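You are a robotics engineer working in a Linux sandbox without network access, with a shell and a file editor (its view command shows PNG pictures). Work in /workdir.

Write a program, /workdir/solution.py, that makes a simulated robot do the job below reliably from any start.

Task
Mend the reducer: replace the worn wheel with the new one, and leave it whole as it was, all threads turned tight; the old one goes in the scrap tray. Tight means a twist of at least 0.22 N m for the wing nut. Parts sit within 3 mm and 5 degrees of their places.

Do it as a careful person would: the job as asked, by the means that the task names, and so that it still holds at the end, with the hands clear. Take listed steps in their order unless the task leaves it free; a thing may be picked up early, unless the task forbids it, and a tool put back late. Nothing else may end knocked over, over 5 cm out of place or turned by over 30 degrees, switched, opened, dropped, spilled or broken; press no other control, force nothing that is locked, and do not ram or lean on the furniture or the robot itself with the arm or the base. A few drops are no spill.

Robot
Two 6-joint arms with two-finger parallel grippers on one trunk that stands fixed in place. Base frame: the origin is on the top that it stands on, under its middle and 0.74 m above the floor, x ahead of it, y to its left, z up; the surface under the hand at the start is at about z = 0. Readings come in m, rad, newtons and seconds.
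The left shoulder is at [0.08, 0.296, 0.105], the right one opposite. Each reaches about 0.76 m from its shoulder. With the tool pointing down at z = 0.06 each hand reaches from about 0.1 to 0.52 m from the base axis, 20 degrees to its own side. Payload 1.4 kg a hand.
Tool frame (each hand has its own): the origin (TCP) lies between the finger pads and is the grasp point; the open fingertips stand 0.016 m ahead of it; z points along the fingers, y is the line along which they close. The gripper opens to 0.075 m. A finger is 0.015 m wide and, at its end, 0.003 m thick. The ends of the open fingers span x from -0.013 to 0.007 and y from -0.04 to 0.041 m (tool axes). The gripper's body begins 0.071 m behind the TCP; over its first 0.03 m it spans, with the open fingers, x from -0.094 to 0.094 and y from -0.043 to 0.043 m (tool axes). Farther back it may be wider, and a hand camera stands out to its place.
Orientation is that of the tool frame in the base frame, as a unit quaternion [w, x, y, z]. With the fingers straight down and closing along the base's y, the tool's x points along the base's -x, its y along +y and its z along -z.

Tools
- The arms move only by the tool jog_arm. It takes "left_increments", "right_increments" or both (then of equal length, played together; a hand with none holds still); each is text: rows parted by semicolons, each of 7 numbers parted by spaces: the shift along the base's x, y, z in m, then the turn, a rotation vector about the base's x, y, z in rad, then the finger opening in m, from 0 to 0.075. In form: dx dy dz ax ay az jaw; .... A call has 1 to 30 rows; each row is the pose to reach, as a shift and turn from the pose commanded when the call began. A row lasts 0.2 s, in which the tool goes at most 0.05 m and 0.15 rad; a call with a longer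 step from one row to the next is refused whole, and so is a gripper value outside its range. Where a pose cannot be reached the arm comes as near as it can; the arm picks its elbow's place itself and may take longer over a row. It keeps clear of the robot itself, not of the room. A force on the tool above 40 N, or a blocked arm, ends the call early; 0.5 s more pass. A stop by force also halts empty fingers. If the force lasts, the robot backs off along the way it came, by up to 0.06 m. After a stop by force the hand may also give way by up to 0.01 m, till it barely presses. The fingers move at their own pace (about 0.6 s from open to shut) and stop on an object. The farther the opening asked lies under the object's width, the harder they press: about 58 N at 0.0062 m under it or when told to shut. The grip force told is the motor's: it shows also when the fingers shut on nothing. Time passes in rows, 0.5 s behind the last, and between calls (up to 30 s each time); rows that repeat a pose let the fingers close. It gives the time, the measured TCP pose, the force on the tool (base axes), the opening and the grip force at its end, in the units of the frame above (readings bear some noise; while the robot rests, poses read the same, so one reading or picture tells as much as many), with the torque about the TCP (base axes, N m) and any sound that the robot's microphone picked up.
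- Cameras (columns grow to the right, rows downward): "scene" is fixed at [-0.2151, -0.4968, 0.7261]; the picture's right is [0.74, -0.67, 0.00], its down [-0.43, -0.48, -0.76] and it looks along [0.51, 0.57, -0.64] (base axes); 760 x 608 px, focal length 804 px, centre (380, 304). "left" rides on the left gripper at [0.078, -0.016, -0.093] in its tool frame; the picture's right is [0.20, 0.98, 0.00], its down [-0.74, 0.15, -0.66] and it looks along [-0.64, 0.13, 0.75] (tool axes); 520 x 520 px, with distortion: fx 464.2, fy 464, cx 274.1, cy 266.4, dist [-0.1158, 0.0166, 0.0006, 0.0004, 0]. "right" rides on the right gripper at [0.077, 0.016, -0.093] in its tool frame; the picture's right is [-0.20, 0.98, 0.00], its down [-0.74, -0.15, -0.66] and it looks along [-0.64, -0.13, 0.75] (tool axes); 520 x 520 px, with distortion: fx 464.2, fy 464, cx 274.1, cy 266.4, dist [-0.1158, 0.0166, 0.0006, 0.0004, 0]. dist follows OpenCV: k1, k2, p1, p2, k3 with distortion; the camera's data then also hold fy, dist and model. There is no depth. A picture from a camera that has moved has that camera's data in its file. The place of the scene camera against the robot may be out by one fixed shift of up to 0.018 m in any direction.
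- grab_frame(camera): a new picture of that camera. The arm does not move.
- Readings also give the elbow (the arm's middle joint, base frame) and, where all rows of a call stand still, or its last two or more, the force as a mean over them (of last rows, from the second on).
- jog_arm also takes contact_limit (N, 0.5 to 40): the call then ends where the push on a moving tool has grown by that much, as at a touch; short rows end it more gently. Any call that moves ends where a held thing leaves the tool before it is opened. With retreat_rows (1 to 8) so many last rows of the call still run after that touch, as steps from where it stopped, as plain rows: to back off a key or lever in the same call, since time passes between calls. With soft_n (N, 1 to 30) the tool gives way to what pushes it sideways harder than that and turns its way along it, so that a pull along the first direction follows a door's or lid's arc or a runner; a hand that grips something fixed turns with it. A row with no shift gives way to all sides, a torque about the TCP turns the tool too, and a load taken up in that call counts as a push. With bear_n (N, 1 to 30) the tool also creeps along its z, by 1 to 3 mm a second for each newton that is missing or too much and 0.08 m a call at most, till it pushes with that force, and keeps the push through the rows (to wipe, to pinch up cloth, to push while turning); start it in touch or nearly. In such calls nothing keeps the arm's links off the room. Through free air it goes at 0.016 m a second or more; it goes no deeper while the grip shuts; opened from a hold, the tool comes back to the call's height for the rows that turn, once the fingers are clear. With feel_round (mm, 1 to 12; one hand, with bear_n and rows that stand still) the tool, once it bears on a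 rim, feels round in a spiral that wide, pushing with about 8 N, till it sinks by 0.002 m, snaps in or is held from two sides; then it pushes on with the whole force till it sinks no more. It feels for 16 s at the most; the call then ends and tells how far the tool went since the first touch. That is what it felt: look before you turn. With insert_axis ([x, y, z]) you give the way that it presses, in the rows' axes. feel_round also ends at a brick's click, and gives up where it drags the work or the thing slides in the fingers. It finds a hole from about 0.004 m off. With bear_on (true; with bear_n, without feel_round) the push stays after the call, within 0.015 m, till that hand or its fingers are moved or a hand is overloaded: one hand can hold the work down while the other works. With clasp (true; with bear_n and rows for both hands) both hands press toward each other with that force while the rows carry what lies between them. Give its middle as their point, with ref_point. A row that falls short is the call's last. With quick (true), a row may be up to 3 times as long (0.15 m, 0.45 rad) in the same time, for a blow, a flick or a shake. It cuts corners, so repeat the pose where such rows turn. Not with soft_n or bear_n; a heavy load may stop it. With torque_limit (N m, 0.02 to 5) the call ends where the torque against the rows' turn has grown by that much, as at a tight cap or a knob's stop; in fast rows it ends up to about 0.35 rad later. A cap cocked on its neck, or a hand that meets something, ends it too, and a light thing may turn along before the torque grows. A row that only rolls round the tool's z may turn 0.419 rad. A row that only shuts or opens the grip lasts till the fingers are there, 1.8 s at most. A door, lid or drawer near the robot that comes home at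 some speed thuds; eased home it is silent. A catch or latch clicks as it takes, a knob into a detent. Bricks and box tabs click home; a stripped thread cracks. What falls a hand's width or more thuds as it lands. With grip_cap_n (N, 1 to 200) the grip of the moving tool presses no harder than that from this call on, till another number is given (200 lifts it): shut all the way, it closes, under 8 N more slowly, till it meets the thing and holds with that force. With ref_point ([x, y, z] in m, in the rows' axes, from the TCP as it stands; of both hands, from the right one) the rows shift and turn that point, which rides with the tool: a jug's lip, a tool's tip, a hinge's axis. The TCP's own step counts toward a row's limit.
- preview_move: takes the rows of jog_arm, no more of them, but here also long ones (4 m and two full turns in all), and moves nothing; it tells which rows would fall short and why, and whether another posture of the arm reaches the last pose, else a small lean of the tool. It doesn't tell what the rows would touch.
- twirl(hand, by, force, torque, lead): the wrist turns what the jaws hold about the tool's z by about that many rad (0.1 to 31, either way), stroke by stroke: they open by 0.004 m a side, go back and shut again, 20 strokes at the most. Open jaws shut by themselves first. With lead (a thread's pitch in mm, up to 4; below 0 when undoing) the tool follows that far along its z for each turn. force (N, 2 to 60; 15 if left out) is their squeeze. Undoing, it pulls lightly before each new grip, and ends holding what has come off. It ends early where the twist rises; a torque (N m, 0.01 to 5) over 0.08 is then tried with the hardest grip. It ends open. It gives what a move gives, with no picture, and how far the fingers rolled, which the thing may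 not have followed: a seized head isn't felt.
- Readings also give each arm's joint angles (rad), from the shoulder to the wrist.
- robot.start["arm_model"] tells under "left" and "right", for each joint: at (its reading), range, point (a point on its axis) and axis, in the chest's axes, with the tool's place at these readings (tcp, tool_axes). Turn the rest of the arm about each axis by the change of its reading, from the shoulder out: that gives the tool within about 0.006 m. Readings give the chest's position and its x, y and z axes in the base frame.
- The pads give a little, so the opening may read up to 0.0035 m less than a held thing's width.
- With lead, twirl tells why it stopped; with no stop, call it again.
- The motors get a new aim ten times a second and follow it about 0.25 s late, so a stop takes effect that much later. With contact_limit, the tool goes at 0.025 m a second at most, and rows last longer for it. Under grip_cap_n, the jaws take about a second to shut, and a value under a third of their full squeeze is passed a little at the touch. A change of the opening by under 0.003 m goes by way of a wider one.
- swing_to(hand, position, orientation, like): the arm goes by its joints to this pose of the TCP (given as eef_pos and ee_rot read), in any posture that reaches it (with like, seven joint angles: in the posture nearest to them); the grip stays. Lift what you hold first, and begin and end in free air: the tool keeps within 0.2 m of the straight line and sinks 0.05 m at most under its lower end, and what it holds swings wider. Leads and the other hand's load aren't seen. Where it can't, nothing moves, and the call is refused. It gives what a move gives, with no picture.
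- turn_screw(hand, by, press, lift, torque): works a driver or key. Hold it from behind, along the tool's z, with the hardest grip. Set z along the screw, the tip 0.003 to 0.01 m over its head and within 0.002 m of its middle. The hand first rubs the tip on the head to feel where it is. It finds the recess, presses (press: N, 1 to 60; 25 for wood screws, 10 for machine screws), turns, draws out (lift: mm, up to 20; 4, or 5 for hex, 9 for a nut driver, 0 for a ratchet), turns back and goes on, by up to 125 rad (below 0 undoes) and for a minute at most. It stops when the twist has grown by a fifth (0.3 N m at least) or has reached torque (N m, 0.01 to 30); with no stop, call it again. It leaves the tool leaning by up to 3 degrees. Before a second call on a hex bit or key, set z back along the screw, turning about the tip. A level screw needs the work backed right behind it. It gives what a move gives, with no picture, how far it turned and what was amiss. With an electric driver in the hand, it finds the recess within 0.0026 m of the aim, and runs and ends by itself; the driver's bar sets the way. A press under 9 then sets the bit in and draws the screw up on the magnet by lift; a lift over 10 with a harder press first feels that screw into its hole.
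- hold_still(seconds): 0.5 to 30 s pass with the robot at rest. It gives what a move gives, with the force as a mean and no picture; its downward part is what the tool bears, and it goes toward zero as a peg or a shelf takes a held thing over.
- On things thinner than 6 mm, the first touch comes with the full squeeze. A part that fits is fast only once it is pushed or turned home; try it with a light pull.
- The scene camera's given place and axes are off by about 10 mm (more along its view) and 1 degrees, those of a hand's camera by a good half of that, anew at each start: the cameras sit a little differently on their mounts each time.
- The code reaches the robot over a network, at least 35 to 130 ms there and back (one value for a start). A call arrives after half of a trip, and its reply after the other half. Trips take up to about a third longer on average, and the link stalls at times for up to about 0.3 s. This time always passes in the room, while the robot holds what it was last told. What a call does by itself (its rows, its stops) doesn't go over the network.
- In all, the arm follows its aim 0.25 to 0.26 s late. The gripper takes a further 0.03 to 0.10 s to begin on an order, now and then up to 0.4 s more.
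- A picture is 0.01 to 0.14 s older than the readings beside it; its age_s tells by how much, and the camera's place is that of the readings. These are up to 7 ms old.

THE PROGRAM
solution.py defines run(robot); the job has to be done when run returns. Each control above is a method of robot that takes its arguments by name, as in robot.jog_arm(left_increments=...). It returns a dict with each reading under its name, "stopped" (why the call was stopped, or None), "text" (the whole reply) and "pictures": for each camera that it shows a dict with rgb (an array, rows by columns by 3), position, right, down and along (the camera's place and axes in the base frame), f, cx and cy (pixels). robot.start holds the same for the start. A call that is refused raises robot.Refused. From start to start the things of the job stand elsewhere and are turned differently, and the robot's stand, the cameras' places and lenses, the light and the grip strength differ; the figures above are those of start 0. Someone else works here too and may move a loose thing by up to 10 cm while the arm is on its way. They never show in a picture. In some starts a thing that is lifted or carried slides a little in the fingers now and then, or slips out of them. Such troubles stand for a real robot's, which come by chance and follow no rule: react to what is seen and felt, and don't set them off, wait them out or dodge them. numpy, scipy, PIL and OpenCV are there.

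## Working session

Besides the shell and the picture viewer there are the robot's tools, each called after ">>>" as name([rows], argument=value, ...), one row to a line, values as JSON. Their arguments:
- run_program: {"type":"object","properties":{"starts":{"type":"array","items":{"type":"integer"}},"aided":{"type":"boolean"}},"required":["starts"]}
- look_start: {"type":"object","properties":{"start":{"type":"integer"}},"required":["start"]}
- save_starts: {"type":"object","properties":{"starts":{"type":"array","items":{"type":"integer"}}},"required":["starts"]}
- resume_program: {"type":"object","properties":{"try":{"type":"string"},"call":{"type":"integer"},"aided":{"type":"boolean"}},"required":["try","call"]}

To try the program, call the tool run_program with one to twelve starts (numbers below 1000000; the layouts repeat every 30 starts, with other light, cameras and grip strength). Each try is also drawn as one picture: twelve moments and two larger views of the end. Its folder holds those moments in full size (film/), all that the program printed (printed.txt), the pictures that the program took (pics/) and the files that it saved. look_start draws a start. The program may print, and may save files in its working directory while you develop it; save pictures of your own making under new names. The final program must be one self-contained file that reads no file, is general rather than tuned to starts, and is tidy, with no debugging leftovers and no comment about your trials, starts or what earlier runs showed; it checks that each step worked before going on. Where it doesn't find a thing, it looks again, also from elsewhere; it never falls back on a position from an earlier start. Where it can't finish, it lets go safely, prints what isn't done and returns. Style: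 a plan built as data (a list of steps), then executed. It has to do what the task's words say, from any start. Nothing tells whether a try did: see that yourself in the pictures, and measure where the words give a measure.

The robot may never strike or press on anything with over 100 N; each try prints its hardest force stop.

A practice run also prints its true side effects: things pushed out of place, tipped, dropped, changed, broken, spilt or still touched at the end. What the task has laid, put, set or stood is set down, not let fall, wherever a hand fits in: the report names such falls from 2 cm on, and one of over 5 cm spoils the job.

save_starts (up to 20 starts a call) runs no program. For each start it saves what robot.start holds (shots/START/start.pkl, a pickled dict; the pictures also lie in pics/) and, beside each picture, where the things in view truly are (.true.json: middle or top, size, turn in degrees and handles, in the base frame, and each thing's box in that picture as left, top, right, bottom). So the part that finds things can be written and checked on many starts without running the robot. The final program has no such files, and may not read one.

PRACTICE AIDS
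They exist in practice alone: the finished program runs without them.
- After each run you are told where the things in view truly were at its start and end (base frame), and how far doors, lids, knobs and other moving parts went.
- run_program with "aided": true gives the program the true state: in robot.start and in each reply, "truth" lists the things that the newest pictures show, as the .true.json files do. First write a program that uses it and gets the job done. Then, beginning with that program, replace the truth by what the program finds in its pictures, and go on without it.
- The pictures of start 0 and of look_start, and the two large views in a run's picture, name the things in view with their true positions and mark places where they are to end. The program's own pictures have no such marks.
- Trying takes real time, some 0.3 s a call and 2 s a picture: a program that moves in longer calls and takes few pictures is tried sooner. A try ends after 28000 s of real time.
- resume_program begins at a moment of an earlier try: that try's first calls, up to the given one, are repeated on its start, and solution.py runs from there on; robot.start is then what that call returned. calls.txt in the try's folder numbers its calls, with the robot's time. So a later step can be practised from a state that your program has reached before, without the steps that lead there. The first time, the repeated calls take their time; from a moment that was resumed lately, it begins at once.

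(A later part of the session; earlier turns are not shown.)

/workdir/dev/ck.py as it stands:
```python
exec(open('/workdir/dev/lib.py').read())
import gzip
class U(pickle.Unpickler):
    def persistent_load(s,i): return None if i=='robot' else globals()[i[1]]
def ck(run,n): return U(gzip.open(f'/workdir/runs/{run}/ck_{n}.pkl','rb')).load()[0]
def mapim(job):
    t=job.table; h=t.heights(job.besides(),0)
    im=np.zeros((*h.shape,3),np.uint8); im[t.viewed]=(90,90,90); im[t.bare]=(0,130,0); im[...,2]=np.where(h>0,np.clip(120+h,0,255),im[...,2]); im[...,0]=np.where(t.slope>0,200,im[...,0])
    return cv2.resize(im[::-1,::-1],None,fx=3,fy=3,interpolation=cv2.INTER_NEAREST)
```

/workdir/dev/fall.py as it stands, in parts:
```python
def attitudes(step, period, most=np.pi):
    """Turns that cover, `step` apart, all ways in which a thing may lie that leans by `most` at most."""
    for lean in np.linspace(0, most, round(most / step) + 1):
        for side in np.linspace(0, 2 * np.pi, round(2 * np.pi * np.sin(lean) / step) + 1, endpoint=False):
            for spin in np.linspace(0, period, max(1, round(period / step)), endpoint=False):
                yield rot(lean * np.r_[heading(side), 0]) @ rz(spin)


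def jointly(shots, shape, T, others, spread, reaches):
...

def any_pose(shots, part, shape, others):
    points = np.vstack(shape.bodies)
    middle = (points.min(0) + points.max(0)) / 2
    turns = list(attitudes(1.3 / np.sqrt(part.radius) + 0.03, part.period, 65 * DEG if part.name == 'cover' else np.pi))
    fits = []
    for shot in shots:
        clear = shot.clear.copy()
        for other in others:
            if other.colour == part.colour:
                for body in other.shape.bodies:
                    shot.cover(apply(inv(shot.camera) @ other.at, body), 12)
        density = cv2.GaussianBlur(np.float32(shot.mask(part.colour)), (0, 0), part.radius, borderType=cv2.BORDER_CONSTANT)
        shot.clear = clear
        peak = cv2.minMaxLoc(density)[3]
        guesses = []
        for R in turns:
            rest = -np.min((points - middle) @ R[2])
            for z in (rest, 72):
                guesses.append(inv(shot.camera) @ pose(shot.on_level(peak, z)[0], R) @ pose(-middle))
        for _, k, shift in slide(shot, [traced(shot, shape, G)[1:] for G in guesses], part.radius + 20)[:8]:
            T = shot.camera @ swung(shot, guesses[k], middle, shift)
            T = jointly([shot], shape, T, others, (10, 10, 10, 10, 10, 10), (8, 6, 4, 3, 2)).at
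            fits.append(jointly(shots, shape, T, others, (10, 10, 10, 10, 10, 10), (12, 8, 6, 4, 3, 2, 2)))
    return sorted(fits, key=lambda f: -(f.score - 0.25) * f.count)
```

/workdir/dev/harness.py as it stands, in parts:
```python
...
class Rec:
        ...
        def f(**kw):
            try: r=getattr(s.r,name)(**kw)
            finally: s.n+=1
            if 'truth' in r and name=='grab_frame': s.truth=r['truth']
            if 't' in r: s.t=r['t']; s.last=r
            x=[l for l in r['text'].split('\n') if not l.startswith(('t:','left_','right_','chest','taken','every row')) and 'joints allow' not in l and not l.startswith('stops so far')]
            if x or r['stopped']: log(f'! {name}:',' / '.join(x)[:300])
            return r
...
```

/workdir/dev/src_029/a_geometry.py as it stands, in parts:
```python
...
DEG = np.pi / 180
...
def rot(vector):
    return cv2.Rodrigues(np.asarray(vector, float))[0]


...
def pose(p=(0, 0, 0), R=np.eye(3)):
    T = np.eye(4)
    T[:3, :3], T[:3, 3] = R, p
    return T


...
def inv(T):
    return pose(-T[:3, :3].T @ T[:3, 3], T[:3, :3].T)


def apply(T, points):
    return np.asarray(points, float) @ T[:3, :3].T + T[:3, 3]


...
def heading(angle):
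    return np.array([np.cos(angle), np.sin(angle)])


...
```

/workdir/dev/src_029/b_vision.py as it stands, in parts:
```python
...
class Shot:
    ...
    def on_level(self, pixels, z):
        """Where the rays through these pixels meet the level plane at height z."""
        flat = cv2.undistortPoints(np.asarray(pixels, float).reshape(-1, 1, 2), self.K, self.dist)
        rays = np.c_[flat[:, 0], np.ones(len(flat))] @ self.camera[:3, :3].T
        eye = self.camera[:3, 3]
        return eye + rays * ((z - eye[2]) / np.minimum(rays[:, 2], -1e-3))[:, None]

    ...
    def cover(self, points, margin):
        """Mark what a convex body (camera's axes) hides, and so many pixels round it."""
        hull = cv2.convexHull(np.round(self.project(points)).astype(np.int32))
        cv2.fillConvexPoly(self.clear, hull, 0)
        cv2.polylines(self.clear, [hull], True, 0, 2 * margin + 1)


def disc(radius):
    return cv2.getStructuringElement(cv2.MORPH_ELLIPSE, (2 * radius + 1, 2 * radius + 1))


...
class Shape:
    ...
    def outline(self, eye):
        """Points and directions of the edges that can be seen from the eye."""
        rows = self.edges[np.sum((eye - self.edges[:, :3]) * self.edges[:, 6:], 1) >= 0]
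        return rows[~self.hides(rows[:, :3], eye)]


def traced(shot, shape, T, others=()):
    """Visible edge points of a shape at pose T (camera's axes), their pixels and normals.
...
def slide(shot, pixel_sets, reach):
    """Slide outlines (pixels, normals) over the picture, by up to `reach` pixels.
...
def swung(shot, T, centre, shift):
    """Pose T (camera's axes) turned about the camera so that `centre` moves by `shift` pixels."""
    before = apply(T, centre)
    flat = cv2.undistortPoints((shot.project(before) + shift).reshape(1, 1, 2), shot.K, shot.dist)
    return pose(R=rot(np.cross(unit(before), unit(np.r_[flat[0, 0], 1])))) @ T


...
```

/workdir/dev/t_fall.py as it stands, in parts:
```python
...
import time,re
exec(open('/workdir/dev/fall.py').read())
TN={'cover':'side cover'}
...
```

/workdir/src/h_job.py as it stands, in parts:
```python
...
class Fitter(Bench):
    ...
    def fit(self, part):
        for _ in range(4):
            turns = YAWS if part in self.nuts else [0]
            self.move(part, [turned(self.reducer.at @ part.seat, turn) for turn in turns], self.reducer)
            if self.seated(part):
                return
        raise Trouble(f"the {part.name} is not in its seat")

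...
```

View /workdir/pics/a.png

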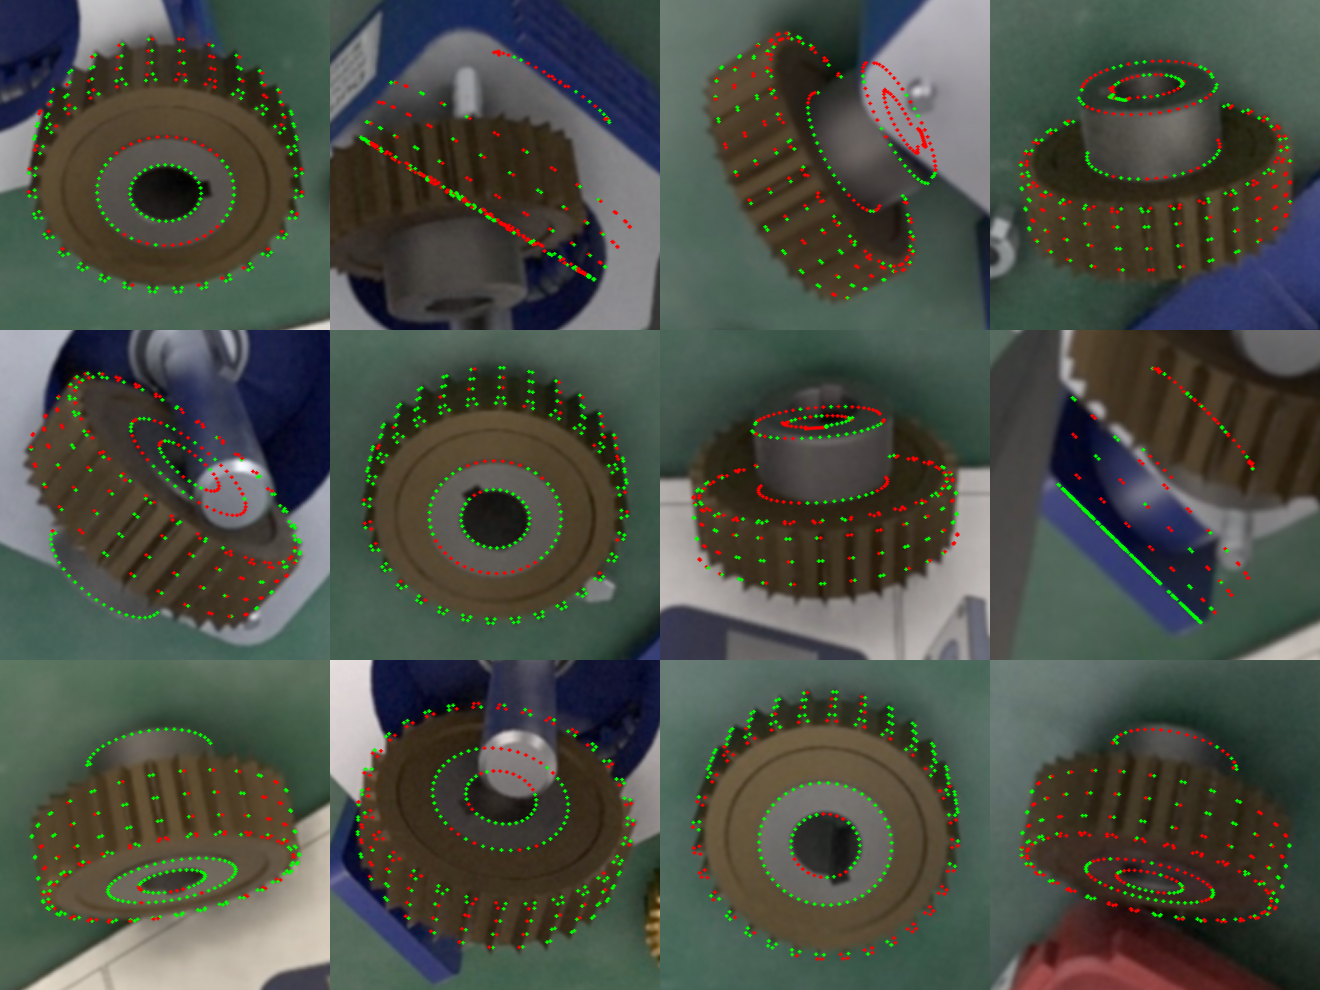

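```bash
cd /workdir && python3 - <<'E'
s=open('dev/fall.py').read()
s=s[:s.index('def any_pose')]+'''def blob(shot, part, others):
    """Some pixels of the largest patch of a part's colour."""
    clear = shot.clear.copy()
    for other in others:
        if other.colour == part.colour:
            for body in other.shape.bodies:
                shot.cover(apply(inv(shot.camera) @ other.at, body), 12)
    mask = cv2.morphologyEx(shot.mask(part.colour), cv2.MORPH_OPEN, disc(3))
    shot.clear = clear
    _, labels, stats, _ = cv2.connectedComponentsWithStats(mask)
    if len(stats) < 2:
        return np.zeros((0, 2))
    pixels = np.argwhere(labels == 1 + np.argmax(stats[1:, 4]))[:, ::-1].astype(float)
    return pixels[::len(pixels) // 150 + 1]


def enclosed(pixels, outline):
    """The share of the pixels that lie within an outline."""
    if len(outline) < 3 or not len(pixels):
        return 0.0
    ways = heading(np.arange(16) * np.pi / 8)
    return np.mean(np.all(pixels @ ways < (outline @ ways).max(0) + 2, 1))


def any_pose(shots, part, shape, others):
    def merit(fit):
        return (fit.score - 0.2) * fit.count * np.mean([enclosed(p, s.pixels(apply(fit.at, shape.edges[:, :3]))) for s, p in zip(shots, patches)]) ** 2
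    points = np.vstack(shape.bodies)
    middle = (points.min(0) + points.max(0)) / 2
    turns = list(attitudes(1.3 / np.sqrt(part.radius) + 0.03, part.period, 65 * DEG if part.name == 'cover' else np.pi))
    fits, patches = [], [blob(shot, part, others) for shot in shots]
    for shot, patch in zip(shots, patches):
        if not len(patch):
            continue
        guesses = [inv(shot.camera) @ pose(shot.on_level(patch.mean(0), z)[0], R) @ pose(-middle)
                   for R in turns for z in (-np.min((points - middle) @ R[2]), 75)]
        outlines = [traced(shot, shape, G)[1:] for G in guesses]
        found = slide(shot, outlines, part.radius + 10)
        found.sort(key=lambda f: -f[0] * enclosed(patch, outlines[f[1]][0] + f[2]) ** 2)
        for _, k, shift in found[:10]:
            T = shot.camera @ swung(shot, guesses[k], middle, shift)
            T = jointly([shot], shape, T, others, (10, 10, 10, 10, 10, 10), (8, 6, 4, 3, 2)).at
            fits.append(jointly(shots, shape, T, others, (10, 10, 10, 10, 10, 10), (12, 8, 6, 4, 3, 2, 2)))
    for _ in range(2):
        best = max(fits, key=merit)
        for turn in np.r_[np.eye(3), -np.eye(3)] * [0.17, 0.17, 0.08]:
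            fits.append(jointly(shots, shape, best.at @ pose(middle, rot(turn)) @ pose(-middle), others, (10, 10, 10, 10, 10, 10), (10, 8, 6, 4, 3, 2, 2)))
    return sorted(fits, key=lambda f: -merit(f))
'''
open('dev/fall.py','w').write(s)
E
(OMP_NUM_THREADS=1 python3 dev/t_fall.py "[*range(0,36,3),*range(1,36,3)]" pics/a.png > /tmp/o1 2>&1 &  OMP_NUM_THREADS=1 python3 dev/t_fall.py "range(2,36,3)" pics/b.png > /tmp/o2 2>&1; wait); cat /tmp/o1 /tmp/o2
```

```text
0 031_start150 worn wheel score 0.63 n816 (alt 0.51) tilt 180 true 180 [-1.  0. -1.] 4s
3 031_start151 worn wheel score 0.53 n915 (alt 0.29) tilt 34 true 34 [ 3. -1.  0.] 4s
6 031_start152 worn wheel score 0.46 n775 (alt 0.37) tilt 89 true 90 [-0. -0. -2.] 4s
9 031_start157 worn wheel score 0.48 n920 (alt 0.35) tilt 91 true 90 [ 1.  1. -2.] 3s
12 031_start158 worn wheel score 0.54 n763 (alt 0.39) tilt 86 true 86 [-2.  0. -2.] 3s
15 031_start159 worn wheel score 0.72 n828 (alt 0.51) tilt 179 true 180 [ 0.  1. -2.] 3s
18 031_start160 worn wheel score 0.50 n916 (alt 0.39) tilt 92 true 90 [ 1. -0. -0.] 3s
21 031_start162 worn wheel score 0.47 n695 (alt 0.33) tilt 85 true 86 [-3.  0. -0.] 3s
24 031_start163 worn wheel score 0.61 n919 (alt 0.43) tilt 139 true 140 [-0. -0.  0.] 3s
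27 031_start165 worn wheel score 0.57 n773 (alt 0.51) tilt 103 true 102 [ 1.  1. -1.] 4s
30 031_start166 worn wheel score 0.68 n816 (alt 0.36) tilt 180 true 180 [ 0. -1. -1.] 4s
33 031_start183 worn wheel score 0.41 n925 (alt 0.29) tilt 139 true 139 [ 2. -1.  1.] 3s
1 031_start150 new wheel score 0.61 n822 (alt 0.51) tilt 179 true 180 [-0. -2. -1.] 3s
4 031_start151 new wheel score 0.49 n866 (alt 0.30) tilt 33 true 45 [ -9.  49. -11.] 4s
7 031_start152 new wheel score 0.60 n950 (alt 0.37) tilt 5 true 5 [ 0. -0. -0.] 4s
10 031_start157 new wheel score 0.59 n921 (alt 0.52) tilt 44 true 44 [1. 1. 1.] 4s
13 031_start158 new wheel score 0.57 n924 (alt 0.45) tilt 47 true 48 [ 1.  0. -0.] 3s
16 031_start159 new wheel score 0.62 n951 (alt 0.41) tilt 1 true 0 [ 1. -1. -1.] 3s
19 031_start160 new wheel score 0.62 n953 (alt 0.39) tilt 2 true 2 [-0.  0. -0.] 4s
22 031_start162 new wheel score 0.59 n932 (alt 0.37) tilt 0 true 0 [-5.  2.  1.] 3s
25 031_start163 new wheel score 0.56 n910 (alt 0.36) tilt 10 true 10 [2. 0. 1.] 4s
28 031_start165 new wheel score 0.60 n818 (alt 0.49) tilt 179 true 180 [-1.  2. -1.] 3s
31 031_start166 new wheel score 0.54 n925 (alt 0.49) tilt 139 true 139 [ 2. -0.  0.] 3s
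34 031_start183 new wheel score 0.46 n636 (alt 0.39) tilt 138 true 139 [-80.   7.  -0.] 3s
2 031_start150 cover score 0.78 n691 (alt 0.28) tilt 1 true 1 [-1.  1. -0.] 8s
5 031_start151 cover score 0.72 n768 (alt 0.25) tilt 46 true 46 [ 3. -1. -2.] 8s
8 031_start152 cover score 0.75 n810 (alt 0.31) tilt 7 true 7 [ 1. -1. -1.] 8s
11 031_start157 cover score 0.77 n756 (alt 0.35) tilt 35 true 35 [2. 1. 1.] 8s
14 031_start158 cover score 0.74 n764 (alt 0.29) tilt 47 true 47 [-0.  2.  0.] 9s
17 031_start159 cover score 0.68 n724 (alt 0.49) tilt 47 true 47 [0. 0. 1.] 9s
20 031_start160 cover score 0.65 n775 (alt 0.28) tilt 31 true 31 [ 1.  0. -2.] 9s
23 031_start162 cover score 0.66 n723 (alt 0.33) tilt 53 true 53 [-2. -0.  1.] 9s
26 031_start163 cover score 0.73 n742 (alt 0.35) tilt 44 true 44 [ 1.  1. -1.] 8s
29 031_start165 cover score 0.75 n745 (alt 0.34) tilt 39 true 39 [-2.  2.  0.] 9s
32 031_start166 cover score 0.78 n766 (alt 0.28) tilt 42 true 42 [-0. -0. -0.] 8s
35 031_start183 cover score 0.72 n794 (alt 0.31) tilt 19 true 19 [-1.  2. -0.] 8s
```

```bash
cd /workdir && ls && wc -l src/*.py && cat mk.sh && cat src/a_geometry.py src/b_vision.py
```

```text
dev
layouts.txt
mk.sh
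pics
runs
shots
solution.py
src
start0
  124 src/a_geometry.py
  287 src/b_vision.py
  117 src/c_shapes.py
   43 src/d_chain.py
  241 src/e_arm.py
  135 src/f_things.py
  296 src/g_bench.py
  418 src/h_job.py
   50 src/i_run.py
 1711 total
#!/bin/bash
cd /workdir; (cat src/*.py dev/harness.py; for a in "$@"; do echo "$a"; done) > solution.py; python3 -m pyflakes solution.py 2>/dev/null | head; python3 -c "import ast;ast.parse(open('solution.py').read())"
"""Change the worn wheel of a worm reducer.

Lengths are in millimetres and angles in radians; metres appear only in the
calls to the robot.  A pose is a 4 x 4 matrix.
"""
import itertools
import re
from collections import namedtuple

import cv2
import numpy as np
from scipy.spatial import ConvexHull
from scipy.spatial.transform import Rotation


# ---------------------------------------------------------------- geometry

DEG = np.pi / 180
UP = np.array([0.0, 0.0, 1.0])
DOWN = np.diag([-1.0, 1.0, -1.0])


class Trouble(Exception):
    """A step did not work."""


def rot(vector):
    return cv2.Rodrigues(np.asarray(vector, float))[0]


def rotvec(R):
    return Rotation.from_matrix(R).as_rotvec()


def rz(angle):
    return rot([0, 0, angle])


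def pose(p=(0, 0, 0), R=np.eye(3)):
    T = np.eye(4)
    T[:3, :3], T[:3, 3] = R, p
    return T


def upright(x, y, z=0.0, yaw=0.0):
    return pose([x, y, z], rz(yaw))


def inv(T):
    return pose(-T[:3, :3].T @ T[:3, 3], T[:3, :3].T)


def apply(T, points):
    return np.asarray(points, float) @ T[:3, :3].T + T[:3, 3]


def gap(A, B):
    """The shift and the turn, in outer axes, that bring pose B to pose A."""
    return np.r_[A[:3, 3] - B[:3, 3], rotvec(A[:3, :3] @ B[:3, :3].T)]


def nudged(T, step):
    """Pose T after a shift and a turn about its own origin, in outer axes."""
    return pose(T[:3, 3] + step[:3], rot(step[3:]) @ T[:3, :3])


def raised(T, height):
    return pose(T[:3, 3] + height * UP, T[:3, :3])


def yaw_of(T):
    return np.arctan2(-T[0, 1], T[1, 1])


def level(T):
    """Pose T without its lean."""
    return upright(*T[:3, 3], yaw_of(T))


def turned(T, angle):
    return nudged(T, [0, 0, 0, 0, 0, angle])


def heading(angle):
    return np.array([np.cos(angle), np.sin(angle)])


def angle_of(vector):
    return np.arctan2(vector[1], vector[0])


def lean_of(T):
    return np.arccos(np.clip(T[2, 2], -1, 1))


def wrap(angle, period=2 * np.pi):
    return (angle + period / 2) % period - period / 2


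def norm(vectors):
    return np.linalg.norm(vectors, axis=-1)


def unit(vectors):
    return vectors / np.maximum(norm(vectors), 1e-9)[..., None]


def ring(radius, z, at=(0, 0), count=24):
    """Points of a level circle, counterclockwise."""
    a = np.arange(count) * 2 * np.pi / count
    return np.c_[at[0] + radius * np.cos(a), at[1] + radius * np.sin(a), np.full(count, z)]


def rounded_square(half, radius, z):
    """Points of a level square with round corners, counterclockwise."""
    a = np.linspace(0, np.pi / 2, 6)
    corner = np.c_[half - radius + radius * np.cos(a), half - radius + radius * np.sin(a), np.full(6, z)]
    return np.vstack([corner @ rz(k * np.pi / 2).T for k in range(4)])


def box(xs, ys, zs):
    return np.array(list(itertools.product(xs, ys, zs)), float)


# ---------------------------------------------------------------- pictures

# Hue, its tolerance and the least saturation.
COLOURS = {"green": (140, 45, 0.09), "blue": (228, 24, 0.35), "red": (2, 14, 0.38), "gold": (40, 16, 0.38)}


class Shot:
    """One picture with its lens.  `camera` is the best guess of where it was taken."""

    def __init__(self, picture):
        self.rgb = cv2.GaussianBlur(np.asarray(picture["rgb"], np.float32), (0, 0), 0.7)
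        self.K = np.array([[picture["f"], 0, picture["cx"]],
                           [0, picture.get("fy", picture["f"]), picture["cy"]], [0, 0, 1]], float)
        self.dist = np.array(picture.get("dist", np.zeros(5)), float)
        axes = np.c_[picture["right"], picture["down"], picture["along"]]
        self.camera = pose(1000 * np.array(picture["position"]), Rotation.from_matrix(axes).as_matrix())
        self.clear = np.ones(self.rgb.shape[:2], np.uint8)

    def project(self, points):
        """Pixels of points that are given in the camera's axes."""
        depth = np.maximum(points[..., 2], 1.0)
        x, y = np.clip(points[..., 0] / depth, -2, 2), np.clip(points[..., 1] / depth, -2, 2)
        k1, k2, p1, p2, k3 = self.dist
        r = x * x + y * y
        scale = 1 + r * (k1 + r * (k2 + r * k3))
        u = x * scale + 2 * p1 * x * y + p2 * (r + 2 * x * x)
        v = y * scale + 2 * p2 * x * y + p1 * (r + 2 * y * y)
        return np.stack([self.K[0, 0] * u + self.K[0, 2], self.K[1, 1] * v + self.K[1, 2]], -1)

    def pixels(self, points):
        return self.project(apply(inv(self.camera), points))

    def on_level(self, pixels, z):
        """Where the rays through these pixels meet the level plane at height z."""
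        flat = cv2.undistortPoints(np.asarray(pixels, float).reshape(-1, 1, 2), self.K, self.dist)
        rays = np.c_[flat[:, 0], np.ones(len(flat))] @ self.camera[:3, :3].T
        eye = self.camera[:3, 3]
        return eye + rays * ((z - eye[2]) / np.minimum(rays[:, 2], -1e-3))[:, None]

    def shows(self, pixels):
        """Which pixels lie in the picture and are not covered by the hand."""
        rows, columns = self.clear.shape
        u, v = np.round(pixels[..., 0]).astype(int), np.round(pixels[..., 1]).astype(int)
        inside = (u > 3) & (u < columns - 4) & (v > 3) & (v < rows - 4)
        return inside & (self.clear[np.clip(v, 0, rows - 1), np.clip(u, 0, columns - 1)] > 0)

    def mask(self, colour):
        """The pixels of a colour.  Steel has none, and is told by its sharp contrasts."""
        if colour == "steel":
            contrast = cv2.morphologyEx(np.log(cv2.medianBlur(self.rgb.max(2), 5) + 25), cv2.MORPH_GRADIENT, disc(2))
            return cv2.morphologyEx((contrast > 0.3) * cv2.erode(self.clear, disc(2)), cv2.MORPH_CLOSE, disc(6))
        hue, saturation, value = cv2.split(cv2.cvtColor(cv2.GaussianBlur(self.rgb, (0, 0), 1), cv2.COLOR_RGB2HSV))
        middle, tolerance, least = COLOURS[colour]
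        return self.clear * ((np.abs(wrap(hue - middle, 360)) < tolerance) & (saturation > least) & (value > 12))

    def cover(self, points, margin):
        """Mark what a convex body (camera's axes) hides, and so many pixels round it."""
        hull = cv2.convexHull(np.round(self.project(points)).astype(np.int32))
        cv2.fillConvexPoly(self.clear, hull, 0)
        cv2.polylines(self.clear, [hull], True, 0, 2 * margin + 1)


def disc(radius):
    return cv2.getStructuringElement(cv2.MORPH_ELLIPSE, (2 * radius + 1, 2 * radius + 1))


def sample(image, pixels):
    grid = np.asarray(pixels, np.float32)
    return cv2.remap(image, grid.reshape(-1, grid.shape[-2], 2), None, cv2.INTER_LINEAR,
                     borderMode=cv2.BORDER_REPLICATE).reshape(grid.shape[:-1] + image.shape[2:])


class Shape:
    """The edges of a part that show in a picture, and the convex bodies that hide them."""

    def __init__(self):
        self.edges = np.zeros((0, 9))       # point, direction, side it is seen from
        self.bodies = []
        self.walls = []

    def line(self, points, step=2.0, closed=False, seen_from=None):
        """Add a chain of edges.  seen_from: a direction, or +1 or -1 for the
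        outside or inside of a level loop that runs counterclockwise."""
        points = np.asarray(points, float)
        for a, b in zip(points, np.roll(points, -1, 0) if closed else points[1:]):
            count = max(1, round(norm(b - a) / step))
            along = unit(b - a)
            side = np.zeros(3) if seen_from is None else seen_from
            if np.isscalar(side):
                side = side * np.cross(along, UP)
            middles = a + np.outer((np.arange(count) + 0.5) / count, b - a)
            self.edges = np.vstack([self.edges, np.c_[middles, np.tile(np.r_[along, side], (count, 1))]])
        return self

    def circle(self, radius, z, at=(0, 0), count=24, seen_from=None):
        return self.line(ring(radius / np.cos(np.pi / count), z, at, count), 99, True, seen_from)

    def body(self, *point_sets):
        points = np.vstack(point_sets)
        self.bodies.append(points)
        self.walls.append(np.unique(ConvexHull(points).equations.round(5), axis=0))
        return self

    def post(self, radius, low, high, at=(0, 0)):
        return self.body(ring(radius, low, at), ring(radius, high, at))

    def add(self, other, T):
        """Take in another shape that stands at T."""
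        directions = (other.edges[:, 3:].reshape(-1, 3) @ T[:3, :3].T).reshape(-1, 6)
        self.edges = np.vstack([self.edges, np.c_[apply(T, other.edges[:, :3]), directions]])
        for points in other.bodies:
            self.body(apply(T, points))
        return self

    def hides(self, points, eye):
        """Which points have one of the bodies between themselves and the eye."""
        hidden = np.zeros(len(points), bool)
        for walls in self.walls:
            height = points @ walls[:, :3].T + walls[:, 3] + 0.25
            rate = (eye - points) @ walls[:, :3].T
            reach = -height / np.where(np.abs(rate) < 1e-9, 1e-9, rate)
            enter = np.where(rate < 0, reach, 0).max(1, initial=0)
            hidden |= enter < np.where(rate >= 0, reach, 1).min(1, initial=1)
        return hidden

    def outline(self, eye):
        """Points and directions of the edges that can be seen from the eye."""
        rows = self.edges[np.sum((eye - self.edges[:, :3]) * self.edges[:, 6:], 1) >= 0]
        return rows[~self.hides(rows[:, :3], eye)]


def traced(shot, shape, T, others=()):
    """Visible edge points of a shape at pose T (camera's axes), their pixels and normals.
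    others: (shape, pose in the camera's axes) of things that may hide it."""
    rows = shape.outline(inv(T)[:3, 3])
    seen = apply(T, rows[:, :3])
    pixels = shot.project(seen)
    keep = shot.shows(pixels) & (seen[:, 2] > 10)
    for other, place in others:
        keep &= ~other.hides(apply(inv(place), seen), inv(place)[:3, 3])
    rows, pixels = rows[keep], pixels[keep]
    along = unit(shot.project(apply(T, rows[:, :3] + 0.1 * rows[:, 3:6])) - pixels)
    return rows, pixels, np.c_[-along[:, 1], along[:, 0]]


def nearest_edges(shot, pixels, normals, reach):
    """Offset along each normal to the likeliest colour edge, and a weight for its strength."""
    offsets = np.arange(-reach - 1.5, reach + 1.6, 0.5)
    colours = sample(shot.rgb, pixels[:, None] + offsets[:, None] * normals[:, None])
    slope = norm(colours[:, 4:] - colours[:, :-4]) / 2
    light = (colours[:, 3:-3].mean(2) + 40) / 120
    before, middle, after = slope[:, :-2], slope[:, 1:-1], slope[:, 2:]
    strength = np.where((middle >= before) & (middle > after), np.maximum(middle / light - 2.0, 0), 0)
    strength = strength / (strength + 8)
    places = offsets[3:-3] + 0.25 * (after - before) / np.maximum(2 * middle - before - after, 1e-3)
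    best = np.argmax(strength * np.exp(-(offsets[3:-3] / reach) ** 2), 1)
    index = np.arange(len(pixels))
    return np.clip(places[index, best], -reach, reach), strength[index, best]


class Fit:
    """Parameters that lay the edges of shapes on the edges in pictures.

    sights(x) lists (shot, shape, pose in that camera's axes, hiding things).
    The parameters start at zero, with the standard deviations `spread`.
    """

    def __init__(self, sights, spread, reaches=(8, 5, 3, 2, 2), start=None):
        spread = np.asarray(spread, float)
        x = np.zeros(len(spread)) if start is None else np.asarray(start) / spread
        self.score = self.count = 0
        self.information = np.zeros((len(x), len(x)))
        for reach in reaches:
            moved = [sights((x + 1e-3 * e) * spread) for e in np.eye(len(x))]
            found = []
            for k, (shot, shape, T, others) in enumerate(sights(x * spread)):
                rows, pixels, normals = traced(shot, shape, T, others)
                if len(rows):
                    rates = [np.sum((shot.project(apply(m[k][2], rows[:, :3])) - pixels) * normals, 1) / 1e-3
                             for m in moved]
                    found.append(np.c_[(*nearest_edges(shot, pixels, normals, reach), *rates)])
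            if not found:
                self.score = self.count = 0
                break
            found = np.vstack(found)
            offset, strength, J = found[:, 0], found[:, 1], found[:, 2:]
            step = np.zeros(len(x))
            for width in (1.0, 0.7, 0.5, 0.4, 0.4):
                weight = strength / (1 + ((offset - J @ step) / (width * reach)) ** 2) ** 2
                H = J.T @ (J * weight[:, None]) * 2 / reach
                step = np.linalg.solve(H + np.eye(len(x)), J.T @ (weight * offset) * 2 / reach - x)
            x = x + step
            self.count = len(offset)
            self.score = np.mean(np.minimum(2 * strength, 1) * np.exp(-((offset - J @ step) / 1.2) ** 2))
            self.information = H / np.outer(spread, spread)
        self.x = x * spread


def slide(shot, pixel_sets, reach):
    """Slide outlines (pixels, normals) over the picture, by up to `reach` pixels.
    Gives (score, index of the outline, shift) for each, the best first."""
    if not hasattr(shot, "responses"):
        small = cv2.resize(shot.rgb, None, fx=0.5, fy=0.5, interpolation=cv2.INTER_AREA)
        dx, dy = (cv2.Sobel(small, cv2.CV_32F, *order) / 8 for order in ((1, 0), (0, 1)))
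        light = (small.mean(2) + 40) / 120
        whole = np.sum(dx * dx + dy * dy, 2)
        strength = whole / (whole + (9 * light) ** 2) * shot.clear[::2, ::2][:len(small), :small.shape[1]]
        shot.responses = []
        for a in np.arange(12) * np.pi / 12:
            share = np.sum((dx * np.cos(a) + dy * np.sin(a)) ** 2, 2) / (whole + 1e-6)
            spread = cv2.dilate((strength * share ** 6).astype(np.float32), np.ones((2, 2)))
            shot.responses.append(cv2.GaussianBlur(spread, (0, 0), 0.9))
    half, results = int(reach / 2), []
    padded = [np.pad(r, half + 1) for r in shot.responses]
    most = max(len(pixels) for pixels, _ in pixel_sets)
    for index, (pixels, normals) in enumerate(pixel_sets):
        total = np.zeros((2 * half + 1, 2 * half + 1), np.float32)
        bins = np.round(np.arctan2(normals[:, 1], normals[:, 0]) * 12 / np.pi).astype(int) % 12
        for (u, v), b in zip(np.round(pixels / 2 + 0.25).astype(int) + 1, bins):
            total += padded[b][v:v + 2 * half + 1, u:u + 2 * half + 1]
        v, u = np.unravel_index(np.argmax(total), total.shape)
        results.append((total[v, u] / max(len(pixels), 0.7 * most, 1), index, 2.0 * np.array([u - half, v - half])))
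    return sorted(results, key=lambda result: -result[0])


def swung(shot, T, centre, shift):
    """Pose T (camera's axes) turned about the camera so that `centre` moves by `shift` pixels."""
    before = apply(T, centre)
    flat = cv2.undistortPoints((shot.project(before) + shift).reshape(1, 1, 2), shot.K, shot.dist)
    return pose(R=rot(np.cross(unit(before), unit(np.r_[flat[0, 0], 1])))) @ T


def refined(shot, shape, T, others, spread, axes=np.eye(3), reaches=(6, 4, 3, 2, 2)):
    """The fit of a shape that stands near T; its pose is the fit's `at`.
    spread: the likely shifts (mm) and turns (degrees) in the given axes."""
    view, frame = inv(shot.camera), pose(apply(T, shape.edges[:, :3].mean(0)), axes)

    def placed(x):
        return frame @ nudged(np.eye(4), x) @ inv(frame) @ T
    fit = Fit(lambda x: [(shot, shape, view @ placed(x), others)], np.multiply(spread, [1, 1, 1, DEG, DEG, DEG]), reaches)
    fit.at = placed(fit.x)
    fit.score *= min(1, fit.count / 30)
    return fit


def likely_poses(shot, shape, guesses, others, reach, count=3):
    """The best of some guessed poses, each shifted on its level by up to `reach` pixels."""
    outlines = [traced(shot, shape, inv(shot.camera) @ T, others)[1:] for T in guesses]
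    for _, k, shift in slide(shot, outlines, reach)[:count]:
        middle = apply(guesses[k], shape.edges[:, :3].mean(0))
        yield pose(shot.on_level(shot.pixels(middle) + shift, middle[2])[0] - middle) @ guesses[k]


def spot(shot, thing, places):
    """The likeliest of these places on the table for a coloured thing, and a score from 0 to 1."""
    places = places[shot.shows(shot.pixels(places + thing.height / 2 * UP))]
    if not len(places):
        return None, 0
    hull = np.vstack([ring(thing.radius, z, count=8) for z in (0, thing.height)])
    corners = shot.pixels(places[:, None] + hull)
    middle, half = (corners.max(1) + corners.min(1)) / 2, (corners.max(1) - corners.min(1)) / 2

    def inside(mask, scale):
        sums = cv2.integral(mask)
        (u0, v0), (u1, v1) = (np.clip(np.round(middle + side * scale * half), 0, mask.shape[::-1]).astype(int).T
                              for side in (-1, 1))
        return sums[v1, u1] - sums[v0, u1] - sums[v1, u0] + sums[v0, u0]

    def around(mask):
        return inside(mask, 1.4) - inside(mask, 1.0)
    colour, margin = shot.mask(thing.colour), around(shot.clear) + 1
    score = inside(colour, 0.9) / (3.24 * half.prod(1)) - 1.5 * around(colour) / margin
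    score *= np.minimum(around(shot.mask("green")) / margin / 0.3, 1)
    return places[np.argmax(score)], score.max()


def keyway_turn(shot, T):
    """By how many teeth (as an angle) a wheel's keyway lies off the x axis of its pose T."""
    grey, turns = shot.rgb.mean(2) + 10, np.arange(30) * 12 * DEG

    def brightness(radius):
        patch = box((radius - 0.4, radius, radius + 0.4), np.linspace(-1.5, 1.5, 5), [32])
        return np.log(sample(grey, shot.pixels(apply(T, [patch @ rz(a).T for a in turns]))))
    slot, face = brightness(9.1), brightness(11.8)
    return turns[np.argmax(np.abs(face - slot).mean(1) + 0.5 * (face - slot).mean(1))]
```

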